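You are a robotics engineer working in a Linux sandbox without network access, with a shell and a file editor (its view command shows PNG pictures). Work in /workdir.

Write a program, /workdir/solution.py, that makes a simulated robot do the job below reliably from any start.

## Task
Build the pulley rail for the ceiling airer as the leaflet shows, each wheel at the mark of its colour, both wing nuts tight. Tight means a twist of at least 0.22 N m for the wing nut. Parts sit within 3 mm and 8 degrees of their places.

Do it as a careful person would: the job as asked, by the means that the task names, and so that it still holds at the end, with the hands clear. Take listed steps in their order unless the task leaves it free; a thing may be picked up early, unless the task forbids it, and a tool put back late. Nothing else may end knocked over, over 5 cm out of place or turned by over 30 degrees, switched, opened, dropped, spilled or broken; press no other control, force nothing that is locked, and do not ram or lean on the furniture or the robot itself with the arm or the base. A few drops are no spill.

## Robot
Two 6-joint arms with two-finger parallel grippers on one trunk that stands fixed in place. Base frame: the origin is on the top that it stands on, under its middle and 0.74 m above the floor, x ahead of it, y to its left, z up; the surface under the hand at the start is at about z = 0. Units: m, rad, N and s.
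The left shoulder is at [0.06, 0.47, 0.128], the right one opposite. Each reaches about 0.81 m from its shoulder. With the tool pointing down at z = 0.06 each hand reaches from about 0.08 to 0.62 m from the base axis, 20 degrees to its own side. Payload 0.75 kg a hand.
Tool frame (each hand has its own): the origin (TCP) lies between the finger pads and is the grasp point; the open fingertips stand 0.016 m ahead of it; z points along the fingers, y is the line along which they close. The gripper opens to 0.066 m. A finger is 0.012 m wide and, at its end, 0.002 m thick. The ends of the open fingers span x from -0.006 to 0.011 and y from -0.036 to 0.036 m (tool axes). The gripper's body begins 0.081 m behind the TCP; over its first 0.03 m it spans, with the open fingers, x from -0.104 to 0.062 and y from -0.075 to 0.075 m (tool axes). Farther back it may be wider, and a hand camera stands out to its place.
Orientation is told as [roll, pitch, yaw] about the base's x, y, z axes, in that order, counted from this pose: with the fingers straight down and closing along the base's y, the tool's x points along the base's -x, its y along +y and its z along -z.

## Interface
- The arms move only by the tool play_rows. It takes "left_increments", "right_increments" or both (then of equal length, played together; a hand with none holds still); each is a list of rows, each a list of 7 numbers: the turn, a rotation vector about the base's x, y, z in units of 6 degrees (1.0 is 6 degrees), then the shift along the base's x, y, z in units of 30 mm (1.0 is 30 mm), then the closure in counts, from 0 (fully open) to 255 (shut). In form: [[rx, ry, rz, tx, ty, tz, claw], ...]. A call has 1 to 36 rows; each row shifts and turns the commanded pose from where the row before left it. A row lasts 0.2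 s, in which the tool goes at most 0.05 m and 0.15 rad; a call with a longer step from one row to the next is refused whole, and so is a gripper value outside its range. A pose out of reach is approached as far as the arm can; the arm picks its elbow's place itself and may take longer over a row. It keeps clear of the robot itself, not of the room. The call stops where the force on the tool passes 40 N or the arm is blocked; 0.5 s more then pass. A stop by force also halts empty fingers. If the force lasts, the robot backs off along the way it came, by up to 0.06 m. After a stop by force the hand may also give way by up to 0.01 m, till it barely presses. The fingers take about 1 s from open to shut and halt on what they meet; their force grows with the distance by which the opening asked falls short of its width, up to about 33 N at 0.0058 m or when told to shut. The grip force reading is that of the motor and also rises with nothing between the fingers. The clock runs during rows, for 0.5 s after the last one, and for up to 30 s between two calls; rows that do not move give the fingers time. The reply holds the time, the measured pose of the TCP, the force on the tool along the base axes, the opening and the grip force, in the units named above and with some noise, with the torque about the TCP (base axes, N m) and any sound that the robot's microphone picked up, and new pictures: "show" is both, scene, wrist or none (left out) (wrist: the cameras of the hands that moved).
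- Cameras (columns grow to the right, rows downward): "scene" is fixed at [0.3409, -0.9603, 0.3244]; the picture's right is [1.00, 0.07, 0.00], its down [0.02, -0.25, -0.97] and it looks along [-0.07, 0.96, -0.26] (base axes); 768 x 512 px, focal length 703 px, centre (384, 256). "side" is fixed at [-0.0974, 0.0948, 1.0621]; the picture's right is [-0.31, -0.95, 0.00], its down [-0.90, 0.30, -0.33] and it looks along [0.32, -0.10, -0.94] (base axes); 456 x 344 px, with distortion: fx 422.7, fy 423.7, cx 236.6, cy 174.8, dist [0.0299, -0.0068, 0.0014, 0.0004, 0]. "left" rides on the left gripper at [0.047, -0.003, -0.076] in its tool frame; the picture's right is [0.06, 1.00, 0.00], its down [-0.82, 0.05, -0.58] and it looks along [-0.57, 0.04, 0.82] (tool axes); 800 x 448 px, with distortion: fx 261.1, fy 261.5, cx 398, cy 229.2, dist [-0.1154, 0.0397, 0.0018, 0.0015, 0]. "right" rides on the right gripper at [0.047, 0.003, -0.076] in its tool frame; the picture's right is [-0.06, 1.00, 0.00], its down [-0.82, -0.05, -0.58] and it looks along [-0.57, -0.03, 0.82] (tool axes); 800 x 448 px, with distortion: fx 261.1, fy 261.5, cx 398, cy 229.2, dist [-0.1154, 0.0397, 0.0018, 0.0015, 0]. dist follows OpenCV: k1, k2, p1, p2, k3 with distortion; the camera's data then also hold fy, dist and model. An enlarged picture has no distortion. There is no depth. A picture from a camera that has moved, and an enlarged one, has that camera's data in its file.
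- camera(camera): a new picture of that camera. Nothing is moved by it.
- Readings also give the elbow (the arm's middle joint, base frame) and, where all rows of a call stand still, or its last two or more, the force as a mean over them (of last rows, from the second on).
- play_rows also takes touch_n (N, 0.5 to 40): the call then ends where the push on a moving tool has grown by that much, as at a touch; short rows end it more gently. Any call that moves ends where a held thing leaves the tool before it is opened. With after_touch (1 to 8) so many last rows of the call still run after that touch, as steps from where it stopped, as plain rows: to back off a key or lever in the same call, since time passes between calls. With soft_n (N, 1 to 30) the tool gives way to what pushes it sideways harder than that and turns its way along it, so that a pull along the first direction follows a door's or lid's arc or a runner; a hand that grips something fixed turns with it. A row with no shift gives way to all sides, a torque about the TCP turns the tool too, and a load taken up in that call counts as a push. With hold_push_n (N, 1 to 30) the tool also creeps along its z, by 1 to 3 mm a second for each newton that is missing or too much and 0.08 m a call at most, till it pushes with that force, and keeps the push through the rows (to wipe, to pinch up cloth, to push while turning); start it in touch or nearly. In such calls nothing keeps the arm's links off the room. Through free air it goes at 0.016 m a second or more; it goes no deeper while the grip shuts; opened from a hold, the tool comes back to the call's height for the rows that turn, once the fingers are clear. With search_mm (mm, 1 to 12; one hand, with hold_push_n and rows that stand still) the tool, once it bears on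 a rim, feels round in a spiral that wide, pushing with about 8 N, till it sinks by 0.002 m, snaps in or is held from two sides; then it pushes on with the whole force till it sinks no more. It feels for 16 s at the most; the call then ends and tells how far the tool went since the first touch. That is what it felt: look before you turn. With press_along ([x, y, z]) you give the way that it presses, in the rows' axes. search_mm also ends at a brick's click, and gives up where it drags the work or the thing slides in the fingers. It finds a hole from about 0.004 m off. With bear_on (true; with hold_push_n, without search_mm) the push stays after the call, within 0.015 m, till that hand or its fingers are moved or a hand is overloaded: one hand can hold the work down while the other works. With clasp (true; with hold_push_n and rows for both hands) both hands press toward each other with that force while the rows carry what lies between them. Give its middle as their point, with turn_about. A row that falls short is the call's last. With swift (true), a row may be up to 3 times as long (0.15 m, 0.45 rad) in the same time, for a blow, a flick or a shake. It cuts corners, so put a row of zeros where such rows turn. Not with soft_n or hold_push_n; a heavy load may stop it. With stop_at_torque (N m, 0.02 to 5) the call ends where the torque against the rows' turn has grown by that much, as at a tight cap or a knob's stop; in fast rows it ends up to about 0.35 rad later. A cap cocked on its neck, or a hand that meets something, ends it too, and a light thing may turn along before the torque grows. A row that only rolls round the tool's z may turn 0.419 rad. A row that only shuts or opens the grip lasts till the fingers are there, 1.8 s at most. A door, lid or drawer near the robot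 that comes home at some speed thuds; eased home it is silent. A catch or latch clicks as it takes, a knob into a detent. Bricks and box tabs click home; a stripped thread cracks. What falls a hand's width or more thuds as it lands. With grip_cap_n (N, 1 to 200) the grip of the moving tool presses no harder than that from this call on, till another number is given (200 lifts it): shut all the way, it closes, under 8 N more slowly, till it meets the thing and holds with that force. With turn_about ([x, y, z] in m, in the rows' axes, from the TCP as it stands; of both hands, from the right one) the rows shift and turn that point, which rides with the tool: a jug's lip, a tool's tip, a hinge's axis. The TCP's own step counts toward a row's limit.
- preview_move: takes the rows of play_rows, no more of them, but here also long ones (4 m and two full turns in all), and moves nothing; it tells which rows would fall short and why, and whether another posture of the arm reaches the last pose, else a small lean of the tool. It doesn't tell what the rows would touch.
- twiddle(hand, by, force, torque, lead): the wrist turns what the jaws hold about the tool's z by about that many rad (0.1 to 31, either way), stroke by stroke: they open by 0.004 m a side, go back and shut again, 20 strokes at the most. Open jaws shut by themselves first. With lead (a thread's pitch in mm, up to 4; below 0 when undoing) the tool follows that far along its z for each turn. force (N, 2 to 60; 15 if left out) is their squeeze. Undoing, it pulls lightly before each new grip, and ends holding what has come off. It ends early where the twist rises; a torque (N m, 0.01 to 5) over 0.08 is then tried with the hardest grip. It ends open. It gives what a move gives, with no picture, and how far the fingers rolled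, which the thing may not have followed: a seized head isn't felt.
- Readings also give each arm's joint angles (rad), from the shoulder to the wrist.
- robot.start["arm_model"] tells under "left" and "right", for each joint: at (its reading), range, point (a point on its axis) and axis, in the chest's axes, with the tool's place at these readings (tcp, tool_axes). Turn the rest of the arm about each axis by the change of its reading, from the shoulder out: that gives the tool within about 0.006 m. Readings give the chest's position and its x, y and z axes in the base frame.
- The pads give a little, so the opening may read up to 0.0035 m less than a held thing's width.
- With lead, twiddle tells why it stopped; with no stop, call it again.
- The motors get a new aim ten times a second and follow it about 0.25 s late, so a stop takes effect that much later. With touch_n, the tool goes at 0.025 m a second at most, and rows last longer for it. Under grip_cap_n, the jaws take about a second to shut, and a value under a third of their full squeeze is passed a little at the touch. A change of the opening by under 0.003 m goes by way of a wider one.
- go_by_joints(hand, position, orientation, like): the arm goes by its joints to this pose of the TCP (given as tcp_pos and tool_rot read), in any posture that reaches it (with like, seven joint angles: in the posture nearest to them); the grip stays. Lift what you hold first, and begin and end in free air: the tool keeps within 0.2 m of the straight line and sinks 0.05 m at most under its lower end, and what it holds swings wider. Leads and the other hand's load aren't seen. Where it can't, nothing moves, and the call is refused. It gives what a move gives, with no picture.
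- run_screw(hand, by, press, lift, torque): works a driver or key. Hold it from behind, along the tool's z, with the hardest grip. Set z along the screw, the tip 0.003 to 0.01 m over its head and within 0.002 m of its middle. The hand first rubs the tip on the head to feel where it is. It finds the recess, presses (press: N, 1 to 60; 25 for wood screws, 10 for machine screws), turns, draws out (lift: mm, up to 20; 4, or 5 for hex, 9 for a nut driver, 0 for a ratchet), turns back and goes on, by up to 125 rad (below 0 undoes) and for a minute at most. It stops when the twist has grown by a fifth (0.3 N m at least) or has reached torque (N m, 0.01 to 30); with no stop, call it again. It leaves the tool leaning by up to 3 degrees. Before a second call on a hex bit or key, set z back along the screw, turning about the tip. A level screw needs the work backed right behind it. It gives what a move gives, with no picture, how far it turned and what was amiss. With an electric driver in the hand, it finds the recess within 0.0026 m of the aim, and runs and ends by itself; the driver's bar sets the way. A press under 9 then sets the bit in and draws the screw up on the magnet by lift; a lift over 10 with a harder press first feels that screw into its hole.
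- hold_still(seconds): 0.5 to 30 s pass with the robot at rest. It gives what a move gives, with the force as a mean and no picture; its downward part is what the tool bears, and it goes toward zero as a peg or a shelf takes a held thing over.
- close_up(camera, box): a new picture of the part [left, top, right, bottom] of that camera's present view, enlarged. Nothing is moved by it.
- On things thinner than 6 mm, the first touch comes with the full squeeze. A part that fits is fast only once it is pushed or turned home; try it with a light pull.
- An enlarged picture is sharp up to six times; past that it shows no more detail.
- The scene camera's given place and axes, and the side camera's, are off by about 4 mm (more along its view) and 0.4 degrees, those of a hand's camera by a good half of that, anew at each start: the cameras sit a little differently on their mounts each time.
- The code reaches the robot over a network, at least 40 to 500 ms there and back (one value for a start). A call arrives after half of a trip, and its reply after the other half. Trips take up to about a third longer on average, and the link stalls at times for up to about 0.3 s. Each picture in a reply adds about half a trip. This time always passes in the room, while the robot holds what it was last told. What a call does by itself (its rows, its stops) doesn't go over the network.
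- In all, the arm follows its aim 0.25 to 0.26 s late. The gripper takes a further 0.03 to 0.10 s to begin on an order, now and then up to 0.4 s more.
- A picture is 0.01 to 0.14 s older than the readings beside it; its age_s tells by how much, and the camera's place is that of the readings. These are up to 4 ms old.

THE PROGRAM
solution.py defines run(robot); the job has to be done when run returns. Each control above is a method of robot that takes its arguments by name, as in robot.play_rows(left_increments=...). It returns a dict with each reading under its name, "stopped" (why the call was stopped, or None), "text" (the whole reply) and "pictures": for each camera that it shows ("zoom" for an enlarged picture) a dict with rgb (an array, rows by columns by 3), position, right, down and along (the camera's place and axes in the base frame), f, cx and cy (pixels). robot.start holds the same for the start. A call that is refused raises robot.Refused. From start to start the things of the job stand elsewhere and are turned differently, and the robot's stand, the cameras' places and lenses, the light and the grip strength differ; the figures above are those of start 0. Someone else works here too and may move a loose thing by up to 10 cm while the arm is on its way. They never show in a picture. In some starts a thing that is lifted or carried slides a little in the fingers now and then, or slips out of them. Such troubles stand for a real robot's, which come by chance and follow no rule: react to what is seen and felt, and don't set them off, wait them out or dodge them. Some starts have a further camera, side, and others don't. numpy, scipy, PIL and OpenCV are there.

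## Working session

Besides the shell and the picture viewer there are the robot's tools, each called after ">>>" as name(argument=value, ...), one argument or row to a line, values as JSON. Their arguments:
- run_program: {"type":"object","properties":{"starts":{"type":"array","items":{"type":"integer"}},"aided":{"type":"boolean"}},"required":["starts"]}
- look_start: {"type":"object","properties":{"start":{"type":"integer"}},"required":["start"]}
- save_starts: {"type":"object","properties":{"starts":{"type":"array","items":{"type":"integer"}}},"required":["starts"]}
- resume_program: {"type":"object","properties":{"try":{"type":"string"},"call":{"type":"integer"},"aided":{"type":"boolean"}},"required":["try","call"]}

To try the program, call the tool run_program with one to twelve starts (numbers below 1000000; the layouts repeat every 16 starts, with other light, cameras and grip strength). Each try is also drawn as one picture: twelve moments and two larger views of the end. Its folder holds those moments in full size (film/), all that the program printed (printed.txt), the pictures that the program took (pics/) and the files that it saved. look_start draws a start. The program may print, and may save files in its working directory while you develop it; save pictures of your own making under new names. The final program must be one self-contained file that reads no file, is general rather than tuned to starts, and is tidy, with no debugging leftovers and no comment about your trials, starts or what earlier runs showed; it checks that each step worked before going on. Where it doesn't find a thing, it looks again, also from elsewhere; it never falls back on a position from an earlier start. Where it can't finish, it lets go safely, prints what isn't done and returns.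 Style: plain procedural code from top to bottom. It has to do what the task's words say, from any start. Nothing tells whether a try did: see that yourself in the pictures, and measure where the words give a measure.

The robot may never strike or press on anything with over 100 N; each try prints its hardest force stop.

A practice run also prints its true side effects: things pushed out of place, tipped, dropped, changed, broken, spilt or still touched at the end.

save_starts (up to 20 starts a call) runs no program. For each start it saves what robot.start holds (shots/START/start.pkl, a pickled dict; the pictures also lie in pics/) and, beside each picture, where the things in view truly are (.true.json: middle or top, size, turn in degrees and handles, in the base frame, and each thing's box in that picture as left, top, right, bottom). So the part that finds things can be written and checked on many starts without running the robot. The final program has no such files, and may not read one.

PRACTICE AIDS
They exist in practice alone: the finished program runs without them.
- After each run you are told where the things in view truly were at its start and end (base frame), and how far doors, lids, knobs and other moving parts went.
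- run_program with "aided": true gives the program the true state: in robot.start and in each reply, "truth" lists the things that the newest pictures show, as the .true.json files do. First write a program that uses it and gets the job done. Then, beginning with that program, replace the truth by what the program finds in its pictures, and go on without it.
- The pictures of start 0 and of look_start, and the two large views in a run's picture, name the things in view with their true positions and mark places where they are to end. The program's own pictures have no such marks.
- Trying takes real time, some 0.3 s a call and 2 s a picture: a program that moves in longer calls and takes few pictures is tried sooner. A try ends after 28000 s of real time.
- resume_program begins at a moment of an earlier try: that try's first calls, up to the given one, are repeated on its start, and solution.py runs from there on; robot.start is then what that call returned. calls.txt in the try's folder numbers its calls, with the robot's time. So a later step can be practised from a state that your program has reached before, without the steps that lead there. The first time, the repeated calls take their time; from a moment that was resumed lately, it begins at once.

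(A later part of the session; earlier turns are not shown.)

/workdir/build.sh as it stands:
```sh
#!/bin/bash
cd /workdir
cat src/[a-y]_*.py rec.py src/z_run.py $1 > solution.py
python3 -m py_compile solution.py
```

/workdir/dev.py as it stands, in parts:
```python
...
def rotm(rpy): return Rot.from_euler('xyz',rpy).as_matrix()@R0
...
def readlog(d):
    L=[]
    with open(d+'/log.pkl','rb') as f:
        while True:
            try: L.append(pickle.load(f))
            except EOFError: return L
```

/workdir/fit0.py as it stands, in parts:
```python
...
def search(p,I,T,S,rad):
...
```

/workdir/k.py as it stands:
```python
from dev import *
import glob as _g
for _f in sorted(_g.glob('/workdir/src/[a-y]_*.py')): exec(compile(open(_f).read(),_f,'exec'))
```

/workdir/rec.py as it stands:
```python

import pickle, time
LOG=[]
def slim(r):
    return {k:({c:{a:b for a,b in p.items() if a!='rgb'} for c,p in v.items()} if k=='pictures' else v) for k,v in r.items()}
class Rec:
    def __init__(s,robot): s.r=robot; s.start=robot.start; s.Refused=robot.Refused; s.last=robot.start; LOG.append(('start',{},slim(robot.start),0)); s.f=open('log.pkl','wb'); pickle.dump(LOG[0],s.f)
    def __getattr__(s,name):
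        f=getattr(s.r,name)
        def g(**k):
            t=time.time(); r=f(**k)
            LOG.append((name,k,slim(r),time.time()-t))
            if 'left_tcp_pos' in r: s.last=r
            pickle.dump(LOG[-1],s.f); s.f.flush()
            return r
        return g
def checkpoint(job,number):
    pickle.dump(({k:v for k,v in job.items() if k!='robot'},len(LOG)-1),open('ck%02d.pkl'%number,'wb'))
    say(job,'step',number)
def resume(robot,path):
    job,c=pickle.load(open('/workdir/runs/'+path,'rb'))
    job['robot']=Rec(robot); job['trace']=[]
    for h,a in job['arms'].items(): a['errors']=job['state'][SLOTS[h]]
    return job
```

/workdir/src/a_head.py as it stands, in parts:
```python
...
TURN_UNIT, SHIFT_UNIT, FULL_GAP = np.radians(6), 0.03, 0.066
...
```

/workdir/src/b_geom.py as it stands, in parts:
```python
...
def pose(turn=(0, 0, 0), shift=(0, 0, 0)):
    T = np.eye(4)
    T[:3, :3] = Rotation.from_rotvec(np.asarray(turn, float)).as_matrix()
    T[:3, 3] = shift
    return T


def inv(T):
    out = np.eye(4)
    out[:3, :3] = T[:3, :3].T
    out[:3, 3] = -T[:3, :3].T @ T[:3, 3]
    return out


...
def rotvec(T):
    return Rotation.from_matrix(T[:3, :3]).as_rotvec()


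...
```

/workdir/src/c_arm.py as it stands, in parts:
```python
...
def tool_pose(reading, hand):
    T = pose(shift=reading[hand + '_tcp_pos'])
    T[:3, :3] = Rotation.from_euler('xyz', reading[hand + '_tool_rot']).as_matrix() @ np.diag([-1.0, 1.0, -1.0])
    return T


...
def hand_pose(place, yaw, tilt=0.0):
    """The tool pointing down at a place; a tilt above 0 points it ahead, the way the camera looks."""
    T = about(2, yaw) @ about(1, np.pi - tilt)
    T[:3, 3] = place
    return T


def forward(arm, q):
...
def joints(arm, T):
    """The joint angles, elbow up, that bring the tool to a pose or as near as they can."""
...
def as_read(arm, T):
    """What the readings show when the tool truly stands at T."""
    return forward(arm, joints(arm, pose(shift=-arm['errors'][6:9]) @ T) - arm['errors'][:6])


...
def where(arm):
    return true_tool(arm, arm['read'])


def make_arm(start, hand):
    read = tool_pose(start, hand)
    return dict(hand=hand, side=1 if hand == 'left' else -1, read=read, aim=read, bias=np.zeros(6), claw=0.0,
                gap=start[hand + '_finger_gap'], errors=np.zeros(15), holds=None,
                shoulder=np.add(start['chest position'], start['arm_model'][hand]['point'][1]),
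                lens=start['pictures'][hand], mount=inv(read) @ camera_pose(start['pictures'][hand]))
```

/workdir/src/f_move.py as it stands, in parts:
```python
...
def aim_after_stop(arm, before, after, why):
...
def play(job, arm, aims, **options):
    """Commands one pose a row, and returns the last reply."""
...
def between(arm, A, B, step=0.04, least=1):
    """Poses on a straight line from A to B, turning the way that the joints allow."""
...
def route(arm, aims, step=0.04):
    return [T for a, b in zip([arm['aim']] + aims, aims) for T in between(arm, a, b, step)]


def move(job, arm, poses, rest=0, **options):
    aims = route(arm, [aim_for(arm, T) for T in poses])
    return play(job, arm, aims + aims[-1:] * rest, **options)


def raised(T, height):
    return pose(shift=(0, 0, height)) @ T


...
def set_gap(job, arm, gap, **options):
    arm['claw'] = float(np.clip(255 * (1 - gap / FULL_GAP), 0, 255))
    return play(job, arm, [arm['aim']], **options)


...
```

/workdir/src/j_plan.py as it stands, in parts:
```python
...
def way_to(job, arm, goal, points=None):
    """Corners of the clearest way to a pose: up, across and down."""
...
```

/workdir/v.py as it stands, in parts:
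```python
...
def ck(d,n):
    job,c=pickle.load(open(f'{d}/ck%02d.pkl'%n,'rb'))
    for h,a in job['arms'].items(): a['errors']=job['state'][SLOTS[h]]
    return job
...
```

```bash
cd /workdir && cat > jl.py <<'E'
from k import *
import sys
def aims(d,job=None):
    L=readlog(d); out=[]
    arms=job['arms'] if job else {h:make_arm(L[0][2],h) for h in('left','right')}
    for i,(n,k,r,t) in enumerate(L):
        if n=='go_by_joints':
            a=arms[k['hand']]; T=pose(shift=k['position']); T[:3,:3]=rotm(k['orientation']); a['aim']=T
        if n=='play_rows':
            h='left' if 'left_increments' in k else 'right'; a=arms[h]; ch=[a['aim']]; before=a['read']
            for row in k[h+'_increments']:
                T=pose(np.array(row[:3])*TURN_UNIT)@ch[-1]; T[:3,3]=ch[-1][:3,3]+np.array(row[3:6])*.03; ch.append(T)
            a['read']=tool_pose(r,h); a['aim']=ch[-1]
            if r['stopped']:
                m=re.search(r'row (\d+)',r['stopped']); kk=min(int(m.group(1)),len(ch)-1) if m else len(ch)-1
                a['aim']=aim_after_stop(a,ch[kk-1],ch[kk],r['stopped'])
            out.append(dict(i=i,h=h,k=k,r=r,chain=np.array([joints(a,T) for T in ch]),qa=joints(a,a['aim']),q=joints(a,a['read']),q0=joints(a,before),aim=a['aim'],read=a['read']))
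    return out
if __name__=='__main__':
    for o in aims('runs/'+sys.argv[1]):
        if int(sys.argv[2])<=o['i']<=int(sys.argv[3]): print(o['i'],len(o['chain'])-1,'dcmd',((o['chain'][-1]-o['chain'][0])*1e3).round(0),'dq',((o['q']-o['q0'])*1e3).round(0),'e',((o['qa']-o['q'])*1e3).round(0),((o['aim']-o['read'])[:3,3]*1e3).round(1),bool(o['r']['stopped']))
E
python3 jl.py 011_start4 40 50;python3 jl.py 011_start1 40 50; python3 jl.py 009_start4 40 75
```

```text
40 17 dcmd [-1099.  1348. -1123.    -0.  -225.   206.] dq [-1093.  1343. -1109.     3.  -225.   198.] e [ -8. -13. -13.  -2.   3.   3.] [-3.9 -4.1 10.5] False
42 8 dcmd [ -5.  13.  51.   0. -64. -10.] dq [-18.  18.  35.  -1. -56.  -9.] e [  6. -18.   3.  -1.  -4.   2.] [ 3.1 -1.   8.7] False
43 4 dcmd [ 7.  5. -6. -0.  1.  7.] dq [ 5.  4.  2. -1.  1.  4.] e [  7. -17.  -4.  -0.  -4.   5.] [ 4.3 -2.8 10.5] False
44 8 dcmd [  1. -22.   0.  -1.  -5.  -2.] dq [ -1. -21.  -5.   2.  -9.  -4.] e [  9. -18.   1.  -3.   1.   8.] [ 4.2 -0.3  9.6] False
45 4 dcmd [  3.  -4.  19.  -0. -15.   8.] dq [  4.  -0.  23.  -1. -18.  12.] e [  8. -23.  -2.  -2.   4.   4.] [ 3.9 -1.1 13. ] False
46 5 dcmd [  0.  16.  26.  -0. -43.   0.] dq [  2.   9.  21.   1. -38.   3.] e [  6. -16.   3.  -3.  -0.   2.] [ 2.6 -0.4  7.7] False
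47 5 dcmd [  0. -35. -73.   0. 108.  -1.] dq [  1.  -6. -57.  -1. 104.   1.] e [  5. -44. -13.  -2.   4.   0.] [ 3.1 -5.  27.6] False
40 18 dcmd [-1003.  1378. -1172.    -3.  -376.   323.] dq [-1006.  1365. -1119.     0.  -400.   315.] e [ -5.  10. -46.  -0.  10.  -3.] [-0.4 -9.1  9.1] False
42 8 dcmd [ -6.  12.  54.   0. -66. -10.] dq [-16.  29.  20.  -1. -54. -16.] e [  6.  -8. -11.   0.  -1.   3.] [ 4.4 -2.9  8.4] False
43 4 dcmd [  8.  13. -20.  -1.   7.   9.] dq [  7.  14. -16.   1.   9.   8.] e [  7. -10. -16.  -2.  -2.   3.] [ 5.  -4.3 10.7] False
44 9 dcmd [ -1. -21.   3.  -0.  -9.  -6.] dq [ -1. -23. -10.  -2.  -9. -12.] e [ 7. -8. -3.  0. -3.  9.] [ 4.4 -0.7  5.5] False
45 4 dcmd [  4.  -6.  30.  -3. -24.  13.] dq [  5.   1.  33.  -1. -29.  15.] e [  6. -14.  -6.  -2.   2.   8.] [ 3.8 -1.4 10.2] False
46 5 dcmd [  0.  17.  27.   0. -44.  -0.] dq [  1.   8.  31.  -0. -37.   1.] e [  5.  -6. -10.  -2.  -5.   7.] [ 3.9 -3.3  6.7] False
47 5 dcmd [  0. -35. -72.  -0. 107.   1.] dq [  1.  -0. -64.   0. 103.   1.] e [  5. -41. -18.  -2.  -1.   7.] [ 4.4 -6.5 29.2] False
40 17 dcmd [-1093.  1347. -1121.     0.  -226.   205.] dq [-1094.  1355. -1127.     1.  -218.   197.] e [ -3. -22.  10.  -0. -12.   5.] [-1.4 -1.4  8.5] False
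42 8 dcmd [ -4.  16.  43.   0. -59.  -9.] dq [-15.   8.  53.  -4. -70. -10.] e [  8. -14.   0.   4.  -1.   5.] [ 5.  -0.5  7.4] False
43 4 dcmd [ 9.  5. -5. -0.  1. 12.] dq [ 7.  2. -1. -0.  2.  7.] e [ 10. -11.  -4.   4.  -2.  10.] [ 6.5 -1.4  7.2] False
44 8 dcmd [  1. -16.   1.   4.  -3.  -1.] dq [  3. -13. -10.   3.   2.   4.] e [  8. -14.   7.   5.  -7.   5.] [5.  0.2 5.6] False
45 4 dcmd [  1.  -2.  16.  -0. -14.   3.] dq [ -0.  -1.  16.   2. -13.   0.] e [  9. -15.   7.   3.  -8.   8.] [ 5.6 -0.1  6.3] False
46 4 dcmd [ 1.  0.  3. -0. -4.  2.] dq [ 1. -0.  7. -0. -6.  1.] e [  9. -15.   4.   3.  -6.   9.] [ 5.7 -0.6  6.9] False
47 5 dcmd [  0.  18.  27.  -0. -45.   0.] dq [  1.  15.  24.  -1. -44.   2.] e [  8. -12.   7.   4.  -7.   7.] [5.2 0.1 4.4] False
48 1 dcmd [0. 0. 0. 0. 0. 0.] dq [ 0.  1.  7.  0. -7. -2.] e [  8. -12.   0.   4.   0.   9.] [ 5.1 -0.4  6.7] False
49 3 dcmd [  0. -29. -49.   0.  79.  -0.] dq [ -0.  -4. -36.   2.  78.   1.] e [  8. -38. -13.   3.   1.   8.] [ 5.9 -5.4 23.9] False
50 9 dcmd [ 464. -349.  504.  -11. -160.  204.] dq [ 465. -357.  492.   -6. -160.  206.] e [  6. -29.  -1.  -2.   1.   6.] [ 2.8  0.4 13.1] False
53 8 dcmd [ -7.   2.  24.   3. -32. -13.] dq [-11. -24.  28.  -1. -34. -16.] e [11. -4. -5.  3.  4.  9.] [4.9 2.3 3. ] False
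54 4 dcmd [  5.   0.  17.  -0. -17.   8.] dq [  5.   1.  19.  -0. -14.   7.] e [11. -4. -6.  2.  0. 11.] [5.4 1.3 3.6] False
55 4 dcmd [ 1.  3.  2. -0. -5.  3.] dq [ 2.  2.  5. -0. -7.  2.] e [ 10.  -3. -10.   2.   3.  12.] [5.5 0.6 4. ] False
56 8 dcmd [ -8.   1. -16.   9.  22. -15.] dq [ -6.   5. -19.   7.  21. -13.] e [ 7. -6. -7.  4.  3. 10.] [4.4 0.7 4.8] False
57 4 dcmd [ 2.  1.  6. -0. -7.  7.] dq [-0.  4. -1.  1.  1.  8.] e [ 9. -9. -0.  3. -5.  9.] [4.8 1.3 4. ] False
58 4 dcmd [ 2.  1.  5. -0. -5. -0.] dq [ -0.   0.  11.  -0. -11.  -0.] e [11. -8. -7.  3.  0.  9.] [6.  1.2 5.5] False
59 4 dcmd [ 2.  3. -2. -0. -2. -0.] dq [ 2.  0. -0. -0. -2.  4.] e [12. -5. -9.  3.  1.  5.] [6.3 1.1 4.6] False
60 11 dcmd [   0.   60.   56.   -0. -116.    0.] dq [  0.   5.   7.  -0. -19.   1.] e [11.  2. -2.  3. -5.  5.] [5.5 2.  0. ] True
61 10 dcmd [  -0.   56.   47.   -0. -104.    0.] dq [-0.  1.  1.  0.  1. -0.] e [11.  1. -2.  3. -7.  5.] [5.7 1.7 0. ] True
62 2 dcmd [  0. -21. -25.   0.  46.  -0.] dq [ -1.  -4. -20.   1.  45.  -1.] e [ 12. -15.  -7.   2.  -6.   6.] [ 7.1 -0.2  8.8] False
63 3 dcmd [ 0. -7. -8.  1. 13. -4.] dq [-0. -7. -9.  0. 16. -0.] e [ 13. -16.  -7.   3.  -9.   2.] [ 7.7 -0.1  8.7] False
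66 9 dcmd [   1.  -68.  139.  -11. -200.    1.] dq [  -3.  -91.  130.   -9. -204.   -7.] e [17.  8.  2.  1. -5.  9.] [ 6.1  4.4 -4. ] False
67 4 dcmd [  6.   5.  20.  -2. -25.  10.] dq [  5.   4.  17.  -1. -20.   8.] e [ 18.   8.   6.   0. -10.  12.] [ 6.5  5.  -5. ] False
68 4 dcmd [  4.   3.  10.  -1. -13.   5.] dq [ 4.  2. 10. -1. -9.  5.] e [ 19.   9.   6.   0. -14.  12.] [ 6.8  4.6 -5.3] False
69 4 dcmd [ 0.  4.  1. -0. -5.  1.] dq [ 2.  6.  1. -0. -5.  2.] e [ 17.   7.   6.   0. -14.  10.] [ 6.3  4.1 -4.5] False
70 4 dcmd [-1.  2.  1.  0. -3. -2.] dq [ 0.  1.  2. -0. -5.  1.] e [ 15.   8.   5.   1. -12.   8.] [ 5.6  3.8 -4.7] False
71 8 dcmd [ -6.  -1. -19.   2.  33. -13.] dq [ -9.   2. -23.   1.  31. -16.] e [ 18.   5.   9.   2. -11.  11.] [ 5.7  5.7 -4.8] False
72 4 dcmd [  5.   1.   9.  -2. -10.  11.] dq [ 6.  1.  7. -1. -4.  8.] e [ 17.   5.  11.   1. -16.  14.] [ 5.6  4.9 -5.2] False
73 12 dcmd [   0.   74.   54.   -2. -129.    3.] dq [ -0.   9.  15.   2. -29.  -1.] e [17. -0. -0. -1.  6. 16.] [5.3 5.  0. ] True
74 10 dcmd [   0.   61.   46.   -2. -107.    2.] dq [   0.   49.   46.    1. -104.    1.] e [17. 12.  0. -4.  2. 17.] [ 4.6  5.3 -5.3] False
75 2 dcmd [  0.  10.   5.  -0. -15.   0.] dq [-0.  3.  2. -0. -6. -0.] e [17. 19.  3. -4. -7. 18.] [ 4.7  5.3 -8.8] False
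```

```bash
cd /workdir && cat > x2.py <<'E'
def run(robot):
    job=resume(robot,'011_start4/ck00.pkl')
    L=job['arms']['left']
    def step(d,n,rest=0,**o):
        T=pose(shift=np.array(d)/1000)@L['aim']; play(job,L,between(L,L['aim'],T,least=n)+[T]*rest,**o)
    def wait(n):
        for _ in range(n): play(job,L,[L['aim']])
    move(job,L,way_to(job,L,hand_pose((0.146,-0.056,0.17),-1.3)),rest=2); wait(3)
    for k in range(3): step((0,0,-5),3); wait(2)
    for k in range(3): step((0,0,-5),3,touch_n=7); wait(2)
    for k in range(3): step((0,0,-5),10); wait(2)
    for k in range(3): step((0,0,-16),5,touch_n=7); wait(2)
    wait(8)
    for k in range(6): step((0,0,-1),1)
    wait(2)
E
./build.sh x2.py
```

```text
(no output)
```

>>> resume_program(
  try="011_start4",
  call=38,
)

```text
start 4: the program ran to its end; ended at 166 s after 56 calls; force stops 0; side effects: none; picture: runs/012_start4/film.png
truly, at the start (base frame, m): steel pulley rail middle [0.309, -0.031, 0.02], turned -93.0 degrees; white guide roller middle [0.157, -0.335, 0.009], turned 56.0 degrees; white guide roller middle [0.061, -0.274, 0.009], turned 166.0 degrees; white guide roller middle [0.219, -0.249, 0.009], turned -132.0 degrees; brass bush middle [0.202, -0.093, 0.009], turned -98.0 degrees; red pulley wheel middle [0.223, 0.189, 0.007], turned -71.0 degrees; brass bush middle [0.206, 0.014, 0.009], turned -152.0 degrees; yellow pulley wheel middle [0.205, 0.076, 0.007], turned 169.0 degrees; brass bush middle [0.415, 0.16, 0.009], turned -143.0 degrees; green pulley wheel middle [0.316, 0.241, 0.007], turned -81.0 degrees; brass bush middle [0.196, 0.269, 0.009], turned 178.0 degrees; blue pulley wheel middle [0.098, 0.13, 0.007], turned 71.0 degrees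; teal cover plate middle [0.43, -0.05, 0.014], turned -90.0 degrees; black spacer middle [0.146, -0.056, 0.009], turned 167.0 degrees; orange fibre washer middle [0.43, -0.268, 0.016], turned -90.0 degrees; black spacer middle [0.357, -0.44, 0.009], turned -56.0 degrees
truly, at the end (base frame, m): steel pulley rail middle [0.309, -0.031, 0.02], turned -93.0 degrees; white guide roller middle [0.157, -0.335, 0.009], turned 56.0 degrees; white guide roller middle [0.061, -0.274, 0.009], turned 166.0 degrees; white guide roller middle [0.219, -0.249, 0.009], turned -132.0 degrees; brass bush middle [0.202, -0.093, 0.009], turned -98.0 degrees; red pulley wheel middle [0.223, 0.189, 0.007], turned -71.0 degrees; brass bush middle [0.206, 0.014, 0.009], turned -152.0 degrees; yellow pulley wheel middle [0.205, 0.076, 0.007], turned 169.0 degrees; brass bush middle [0.415, 0.16, 0.009], turned -143.0 degrees; green pulley wheel middle [0.316, 0.241, 0.007], turned -81.0 degrees; brass bush middle [0.196, 0.269, 0.009], turned 178.0 degrees; blue pulley wheel middle [0.098, 0.13, 0.007], turned 71.0 degrees; teal cover plate middle [0.43, -0.05, 0.014], turned -90.0 degrees; black spacer middle [0.146, -0.056, 0.009], turned 167.0 degrees; orange fibre washer middle [0.43, -0.268, 0.016], turned -90.0 degrees; black spacer middle [0.357, -0.44, 0.009], turned -56.0 degrees
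```

```bash
cd /workdir && python3 - <<'E'
from jl import *
from v import ck
for o in aims('runs/012_start4',ck('runs/011_start4',0)):
    print(o['i'],len(o['chain'])-1,'T' if 'touch_n' in o['k'] else ' ',o['r']['t'],round(o['aim'][2,3]*1e3),'e',((o['qa']-o['q'])*1e3).round(0),((o['aim']-o['read'])[:3,3]*1e3).round(1),o['r']['left_contact_force'])
E
```

```text
1 17   100.1 173 e [ -7. -24.   8.   1. -10.   6.] [-3.8 -0.4 10.3] [-2.5, 11.2, -3.4]
2 1   101.1 173 e [ -7. -25.  10.   1. -11.   6.] [-3.8 -0.3 10.2] [-1.5, 10.5, -2.9]
3 1   102.1 173 e [ -7. -25.  11.   1. -11.   6.] [-3.8 -0.2 10.2] [-0.6, 10.3, -2.8]
4 1   103.1 173 e [ -7. -25.  11.  -0. -12.   5.] [-3.7 -0.2 10.2] [-1.8, 9.3, -2.7]
5 3   104.5 168 e [ -5. -30.   7.  -0.  -5.   6.] [-3.   0.7 13.9] [1.1, -6.8, 1.7]
6 1   105.5 168 e [ -5. -29.   5.  -0.  -3.   5.] [-2.8  0.6 14.1] [2.0, -6.9, 2.1]
7 1   106.6 168 e [ -5. -29.   4.  -0.  -3.   6.] [-2.7  0.6 14.2] [1.4, -4.8, 2.2]
8 3   108.0 163 e [ -4. -35.  16.   0. -11.   6.] [-2.5  1.2 13.6] [2.2, -5.2, 1.5]
9 1   109.0 163 e [ -4. -34.  12.   0.  -7.   7.] [-2.2  1.2 14.5] [1.7, -7.6, 2.8]
10 1   109.9 163 e [ -4. -33.  10.   0.  -6.   7.] [-2.1  1.1 14.6] [2.2, -5.9, 1.6]
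11 3   111.3 158 e [ -4. -37.  12.   1.  -8.   5.] [-1.9  1.1 16.2] [1.9, -8.0, 2.9]
12 1   112.3 158 e [ -3. -37.  12.  -0.  -8.   5.] [-1.8  1.1 16.2] [1.7, -8.1, 1.6]
13 1   113.3 158 e [ -3. -38.  14.  -1. -10.   6.] [-1.7  1.  16.2] [1.0, -7.4, 2.1]
14 3 T 114.7 153 e [ -3. -39.  -1.   1.   3.   6.] [-1.5  0.7 21.3] [2.1, -11.2, 1.8]
15 1   115.7 153 e [ -3. -39.  -1.   1.   3.   6.] [-1.5  0.7 21.3] [2.2, -11.1, 2.2]
16 1   116.7 153 e [ -3. -39.  -2.   1.   3.   6.] [-1.4  0.6 21.2] [2.1, -10.4, 1.2]
17 3 T 118.1 148 e [ -2. -40.   4.   0.   0.   6.] [-1.4  1.1 19.8] [1.2, -10.5, 1.6]
18 1   119.1 148 e [ -2. -38.   2.  -0.   2.   4.] [-1.3  1.  19.7] [1.8, -10.1, 1.9]
19 1   120.1 148 e [ -2. -38.   2.  -0.   2.   4.] [-1.2  1.  19.7] [1.2, -8.6, 1.5]
20 3 T 121.5 143 e [ -2. -39.   3.   0.   0.   5.] [-1.   0.7 20. ] [0.8, -10.6, 0.0]
21 1   122.6 143 e [ -2. -38.   2.   0.   1.   5.] [-0.9  0.6 20. ] [2.2, -10.0, 2.2]
22 1   123.6 143 e [ -2. -38.   2.   0.   0.   5.] [-0.9  0.6 19.9] [1.7, -8.5, 1.4]
23 10   126.4 138 e [ -2. -39.  -3.   1.   4.   4.] [-0.9  0.1 21.6] [0.9, -6.2, -0.2]
24 1   127.4 138 e [ -2. -38.  -3.   1.   4.   5.] [-0.8 -0.  21.4] [0.6, -6.8, -0.6]
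25 1   128.4 138 e [ -2. -40.  -0.   1.   2.   5.] [-0.8  0.3 21.3] [2.2, -8.6, 1.1]
26 10   131.2 133 e [ -1. -39.  -0.   1.   2.   4.] [-0.6 -0.  21. ] [1.0, -11.8, 0.4]
27 1   132.2 133 e [ -1. -39.  -1.   1.   2.   4.] [-0.5 -0.1 20.9] [2.2, -9.9, 1.4]
28 1   133.2 133 e [ -1. -38.  -1.   1.   2.   4.] [-0.4 -0.1 20.8] [1.1, -9.4, 1.6]
29 10   136.0 128 e [ -0. -37.   1.  -0.   3.   5.] [-0.3  0.5 19.6] [1.1, -8.9, 0.7]
30 1   137.1 128 e [ -0. -37.   1.  -0.   3.   5.] [-0.2  0.5 19.6] [1.3, -8.1, 1.5]
31 1   138.0 128 e [ -0. -37.  -0.  -0.   4.   5.] [-0.2  0.4 19.6] [1.5, -8.2, 1.2]
32 5 T 139.9 112 e [ -0. -34.  -1.  -0.   2.   5.] [-0.  -0.6 18.5] [1.0, -8.8, 0.1]
33 1   140.9 112 e [ -0. -34.  -2.  -0.   3.   5.] [-0.  -0.7 18.5] [2.2, -8.4, 0.1]
34 1   141.9 112 e [ -0. -33.  -3.  -0.   3.   5.] [ 0.1 -0.8 18.5] [0.6, -4.3, 0.2]
35 5 T 143.7 96 e [  0. -27.   3.  -1.   0.   5.] [-0.  -0.3 13.6] [1.2, -5.1, 1.3]
36 1   144.7 96 e [  0. -27.   2.  -1.   1.   5.] [-0.  -0.4 13.7] [1.1, -4.5, 1.7]
37 1   145.7 96 e [  0. -28.   4.  -0.  -2.   6.] [ 0.1 -0.5 13.8] [0.7, -5.5, 0.7]
38 5 T 147.5 80 e [  1. -19.   2.  -1.   1.   6.] [ 0.2 -0.4  9.7] [1.0, -2.0, 1.2]
39 1   148.5 80 e [  1. -19.   1.  -1.   1.   6.] [ 0.2 -0.4  9.9] [0.9, -1.7, 1.1]
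40 1   149.5 80 e [  0. -19.  -1.  -1.   2.   4.] [ 0.2 -0.6 10.1] [0.1, -1.9, 1.5]
41 1   150.5 80 e [  1. -18.  -2.  -1.   3.   4.] [ 0.3 -0.7 10.3] [0.8, -2.6, 1.2]
42 1   151.6 80 e [  0. -20.   1.  -1.   1.   4.] [ 0.3 -0.7 10.5] [0.6, -1.8, 1.5]
43 1   152.5 80 e [  0. -20.  -1.  -1.   2.   4.] [ 0.3 -0.8 10.7] [1.2, -2.2, 1.1]
44 1   153.5 80 e [  0. -20.  -0.  -1.   2.   4.] [ 0.3 -0.7 10.9] [0.8, -1.4, 1.3]
45 1   154.5 80 e [  0. -20.  -1.  -1.   2.   4.] [ 0.3 -0.8 11. ] [0.2, -1.6, 1.9]
46 1   155.5 80 e [  1. -21.  -0.  -0.   1.   4.] [ 0.4 -0.8 11.2] [-0.8, -1.5, 1.3]
47 1   156.6 80 e [  1. -21.  -1.  -0.   2.   4.] [ 0.4 -0.9 11.3] [0.5, -0.4, 1.0]
48 1   157.7 80 e [  1. -20.  -2.  -0.   3.   4.] [ 0.4 -1.  11.4] [-0.7, -0.3, 1.4]
49 1   158.6 79 e [  0. -19.  -1.  -0.   1.   4.] [ 0.4 -1.1 10.8] [-0.4, 2.6, 0.9]
50 1   159.7 78 e [  1. -18.  -4.  -2.   4.   5.] [ 0.5 -0.9 10.5] [1.0, -3.4, 2.1]
51 1   160.8 77 e [  1. -20.  -4.  -2.   5.   5.] [ 0.4 -1.1 11.7] [0.2, -2.2, 1.5]
52 1   161.8 76 e [  1. -19.  -3.  -2.   3.   5.] [ 0.4 -1.2 10.8] [0.2, -2.9, 1.1]
53 1   162.8 75 e [  1. -18.  -2.  -2.   3.   5.] [ 0.4 -0.9 10.2] [0.2, -2.5, 1.4]
54 1   163.8 74 e [  1. -16.  -3.  -2.   4.   5.] [ 0.3 -0.8  9.5] [0.6, -2.6, 0.9]
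55 1   164.8 74 e [  1. -16.  -4.  -2.   5.   5.] [ 0.4 -0.9  9.7] [0.2, -2.5, 1.9]
56 1   165.8 74 e [  1. -17.  -2.  -2.   3.   5.] [ 0.4 -1.   9.9] [0.0, -2.4, 1.1]
```

```bash
cd /workdir && cat > x2.py <<'E'
def run(robot):
    job=resume(robot,'011_start4/ck00.pkl')
    L=job['arms']['left']
    W=np.array([0.02, 0.04, 0.028, 0.012, -0.020, 0.018])
    def show(tag): print(tag,((joints(L,L['aim'])-joints(L,L['read']))*1e3).round(0),((L['aim']-L['read'])[:3,3]*1e3).round(1),np.degrees(rotvec(L['aim']@inv(L['read']))).round(2),round(where(L)[2,3]*1e3,1),job['robot'].last['left_contact_force'])
    def arrive(T):
        w=forward(L,joints(L,T)-W); play(job,L,route(L,[w])+[w,w]+between(L,w,T,least=5)+[T])
    T=hand_pose((0.30,0.14,0.045),-0.9)@np.eye(4); T[:3,3]=(0.29,0.17,0.045); T[:2,3]=(0.30,0.315)
    T[:2,3]=(0.39,0.09); T[:2,3]=(0.25,0.13)
    T=hand_pose((0.27,0.16,0.045),-0.9)
    move(job,L,way_to(job,L,T)[:-1]); set_gap(job,L,0.01)
    T=as_read(L,T)
    for touches in ((5,),(5,),(5,9),(12,)):
        arrive(T); show('free')
        for f in touches:
            r=play(job,L,between(L,L['aim'],raised(L['aim'],-0.05),0.004),touch_n=f); show('touch%d %s'%(f,r['stopped'][8:16]))
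            play(job,L,[L['aim']]*3); show('  rest')
    arrive(T); show('free')
    q=joints(L,L['aim']); out=[]
    for d in [1]*8+[-1]*22+[2]*12:
        q[0]+=d/1000; play(job,L,between(L,L['aim'],forward(L,q),least=2)); out.append(round((q[0]-joints(L,L['read'])[0])*1e3,1))
    print([float(v) for v in out])
E
./build.sh x2.py
```

```text
(no output)
```

>>> resume_program(
  try="011_start4",
  call=38,
)

```text
start 4: the program ran to its end; ended at 186 s after 59 calls; force stops 0; side effects: none; picture: runs/013_start4/film.png
truly, at the start (base frame, m): steel pulley rail middle [0.309, -0.031, 0.02], turned -93.0 degrees; white guide roller middle [0.157, -0.335, 0.009], turned 56.0 degrees; white guide roller middle [0.061, -0.274, 0.009], turned 166.0 degrees; white guide roller middle [0.219, -0.249, 0.009], turned -132.0 degrees; brass bush middle [0.202, -0.093, 0.009], turned -98.0 degrees; red pulley wheel middle [0.223, 0.189, 0.007], turned -71.0 degrees; brass bush middle [0.206, 0.014, 0.009], turned -152.0 degrees; yellow pulley wheel middle [0.205, 0.076, 0.007], turned 169.0 degrees; brass bush middle [0.415, 0.16, 0.009], turned -143.0 degrees; green pulley wheel middle [0.316, 0.241, 0.007], turned -81.0 degrees; brass bush middle [0.196, 0.269, 0.009], turned 178.0 degrees; blue pulley wheel middle [0.098, 0.13, 0.007], turned 71.0 degrees; teal cover plate middle [0.43, -0.05, 0.014], turned -90.0 degrees; black spacer middle [0.146, -0.056, 0.009], turned 167.0 degrees; orange fibre washer middle [0.43, -0.268, 0.016], turned -90.0 degrees; black spacer middle [0.357, -0.44, 0.009], turned -56.0 degrees
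truly, at the end (base frame, m): steel pulley rail middle [0.309, -0.031, 0.02], turned -93.0 degrees; white guide roller middle [0.157, -0.335, 0.009], turned 56.0 degrees; white guide roller middle [0.061, -0.274, 0.009], turned 166.0 degrees; white guide roller middle [0.219, -0.249, 0.009], turned -132.0 degrees; brass bush middle [0.202, -0.093, 0.009], turned -98.0 degrees; red pulley wheel middle [0.223, 0.189, 0.007], turned -71.0 degrees; brass bush middle [0.206, 0.014, 0.009], turned -152.0 degrees; yellow pulley wheel middle [0.205, 0.076, 0.007], turned 169.0 degrees; brass bush middle [0.415, 0.16, 0.009], turned -143.0 degrees; green pulley wheel middle [0.316, 0.241, 0.007], turned -81.0 degrees; brass bush middle [0.196, 0.269, 0.009], turned 178.0 degrees; blue pulley wheel middle [0.098, 0.13, 0.007], turned 71.0 degrees; teal cover plate middle [0.43, -0.05, 0.014], turned -90.0 degrees; black spacer middle [0.146, -0.056, 0.009], turned 167.0 degrees; orange fibre washer middle [0.43, -0.268, 0.016], turned -90.0 degrees; black spacer middle [0.357, -0.44, 0.009], turned -56.0 degrees
free [  4. -10.   0.   2.   0.  -0.] [1.8 0.5 3.8] [-0.4  -0.4   0.15] 41.2 [-0.8, -0.7, 1.7]
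touch5 in row 1 [  3.  -2.   3.   2. -11.  -1.] [ 1.9 -0.   0. ] [-0.4  -0.39  0.15] 14.5 [1.4, -2.6, -0.2]
  rest [  4.  -2.   2.   1. -18.   2.] [ 2.8 -1.4  0. ] [-0.78 -0.57  0.09] 14.5 [-0.7, 0.1, -0.1]
free [  5.   2.  12.  -0. -24.   7.] [ 1.8  0.8 -3.8] [-0.48 -0.31 -0.08] 48.8 [0.0, -1.6, 2.5]
touch5 in row 1 [ 5. -2.  2. -1. -8.  5.] [ 1.9  0.4 -0. ] [-0.35 -0.2   0.04] 14.6 [1.1, -0.2, -0.6]
  rest [ 5. -1.  2. -1. -9.  5.] [ 2.1 -0.  -0.1] [-0.39 -0.23  0.04] 14.7 [-0.1, 0.7, -0.7]
free [10.  5.  5.  2. -1.  5.] [ 2.1  3.8 -3.1] [0.45 0.2  0.21] 48.1 [-0.4, -0.8, 1.6]
touch5 in row 1 [ 7. -3.  5.  2.  5.  0.] [1.1 3.7 0. ] [0.36 0.13 0.32] 14.2 [-0.6, 0.9, -1.2]
  rest [ 7. -3.  5.  2.  3. -0.] [1.3 3.4 0. ] [0.28 0.05 0.32] 14.2 [-0.3, 0.5, 0.0]
touch9 in row 3 [ 7. -2.  4.  2.  5.  0.] [1.2 3.5 0. ] [0.36 0.13 0.32] 14.2 [0.0, 1.1, -0.5]
  rest [ 8. -3.  5. -0.  2.  2.] [ 1.3  3.4 -0.1] [0.2  0.14 0.32] 14.3 [0.0, 1.0, -0.4]
free [11.  3. 12.  2.  5.  2.] [ 0.5  7.2 -4.3] [1.04 0.57 0.44] 49.3 [-1.1, 0.4, 1.3]
touch12 in row 1 [11. -3.  5.  2.  6.  2.] [ 2.   4.7 -0. ] [0.4  0.16 0.44] 14.7 [-1.1, 1.8, -0.4]
  rest [10. -3.  4.  2.  5.  1.] [ 2.1  4.3 -0. ] [0.36 0.13 0.44] 14.7 [-0.6, -0.2, -0.4]
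free [12.  4. 11.  3.  6.  1.] [ 1.2  7.5 -4.5] [1.12 0.56 0.56] 49.5 [-0.2, -1.0, 1.1]
[13.6, 12.7, 13.2, 11.1, 11.9, 10.6, 11.2, 8.5, 7.4, 6.2, 5.0, 4.1, 3.1, 2.8, 1.6, 0.9, 2.0, 1.0, 0.3, 1.7, 1.1, 3.1, 2.4, 3.8, 3.1, 2.1, 3.5, 5.1, 4.4, 3.2, 5.4, 8.3, 10.5, 12.4, 14.3, 16.1, 14.2, 16.2, 17.8, 17.2, 16.3, 18.0]
```

```bash
cd /workdir && python3 - <<'E'
from jl import *
from v import ck
L=readlog('runs/011_start4')
print([ (k,v) for k,v in L[39][2].items() if k!='pictures'])
L=readlog('runs/013_start4')
for i in range(3,18):
    n,k,r,t=L[i]; rows=np.array(k['left_increments'])
    print(i,len(rows),(rows[:,3:6].sum(0)*30).round(1),np.array(r['left_tcp_pos'])*1e3,np.degrees(r['left_tool_rot']).round(2),np.array(r['left_joint angles'])*1e3,(r['stopped'] or '')[8:18])
print(np.array([L[i][2]['left_joint angles'][0] for i in range(17,60)])*1e3)
print(np.array([L[i][2]['left_tcp_pos'] for i in range(17,60)]).T*1e3)
E
```

```text
[('stopped', None), ('text', 'every row is in reach'), ('every row is in reach', '')]
3 9 [  0.1   0.  -40. ] [267.2 159.1  43.8] [ -0.4    0.4  -48.53] [ 979.  222.    0. 1929.    9.  997.  126.] 
4 13 [  0.   0. -50.] [267.1 159.6  17.1] [ -0.4    0.4  -48.53] [ 979.  271.    0. 1962.   10.  915.  126.] in row 10 
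5 3 [0. 0. 0.] [266.2 161.   17.1] [ -0.29   0.8  -48.47] [ 979.  271.    0. 1962.   10.  923.  126.] 
6 10 [ 0.   0.  30.5] [267.2 158.8  51.4] [ -0.29   0.4  -48.3 ] [ 979.  208.    0. 1918.    7. 1023.  131.] 
7 13 [  0.   0. -50.] [267.1 159.2  17.2] [ -0.29   0.23 -48.41] [ 979.  271.    0. 1962.    7.  913.  129.] in row 12 
8 3 [0. 0. 0.] [266.9 159.6  17.3] [ -0.29   0.29 -48.41] [ 979.  271.    0. 1962.    7.  915.  129.] 
9 10 [ 0.   0.  30.4] [266.9 155.8  50.7] [ -0.52  -0.63 -48.59] [ 984.  206.    0. 1923.    9. 1002.  129.] 
10 13 [  0.   0. -50.] [267.9 155.9  16.8] [ -0.52  -0.52 -48.7 ] [ 983.  272.    0. 1960.    9.  901.  127.] in row 11 
11 3 [0. 0. 0.] [267.7 156.2  16.8] [ -0.52  -0.4  -48.7 ] [ 983.  272.    0. 1960.    9.  902.  127.] 
12 13 [  0.   0. -50.] [267.8 156.1  16.8] [ -0.52  -0.52 -48.7 ] [ 983.  272.    0. 1960.    9.  902.  127.] in row 3 (
13 3 [0. 0. 0.] [267.7 156.2  16.9] [ -0.4  -0.4 -48.7] [ 983.  272.    0. 1960.    9.  902.  127.] 
14 10 [ 0.   0.  30.8] [268.5 152.4  51.9] [ -0.63  -1.32 -48.82] [ 986.  208.    0. 1918.    9.  995.  127.] 
15 13 [  0.   0. -50.] [267.  154.9  17.3] [ -0.52  -0.57 -48.82] [ 986.  272.    0. 1960.   10.  899.  127.] in row 12 
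16 3 [0. 0. 0.] [266.9 155.3  17.3] [ -0.52  -0.52 -48.82] [ 986.  272.    0. 1960.    9.  901.  127.] 
17 10 [ 0.   0.  30.3] [267.8 152.1  52.1] [ -0.69  -1.38 -48.93] [ 988.  206.    0. 1920.   10.  991.  129.] 
[988. 988. 984. 984. 983. 983. 979. 979. 976. 976. 976. 976. 976. 976. 976. 976. 976. 979. 979. 979. 981. 981. 984. 984. 986. 986. 988. 990. 991. 991. 991. 993. 993. 993. 993. 993. 991. 990. 990.
 988. 986. 983. 983.]
[[267.8 267.8 268.5 268.5 269.4 269.4 270.1 270.2 271.1 271.1 271.2 271.2 271.1 271.1 271.  271.  270.9 269.3 269.1 269.1 268.5 268.4 267.6 267.6 266.8 266.7 266.7 265.8 265.  264.9 264.9 264.9
  264.9 264.9 265.  265.  265.  266.3 266.3 266.4 267.2 268.2 268.3]
 [152.1 152.3 152.9 153.1 153.9 154.  154.5 154.6 155.3 155.4 155.4 155.5 155.6 155.6 155.6 155.7 155.7 156.6 156.8 156.6 155.9 155.8 155.3 155.2 154.7 154.7 154.7 154.1 153.5 153.5 153.6 153.5
  153.5 153.4 153.3 153.4 153.5 154.2 154.2 154.3 154.9 155.4 155.4]
 [ 52.1  51.9  51.2  51.1  50.9  50.7  50.3  50.2  50.1  49.9  49.8  49.7  49.6  49.6  49.4  49.3  49.2  49.   49.   49.   49.2  49.1  48.9  48.8  48.8  48.7  48.6  48.6  48.6  48.6  48.6  48.6
   48.6  48.6  48.5  48.4  48.3  48.   48.   47.9  47.8  47.9  47.9]]
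```

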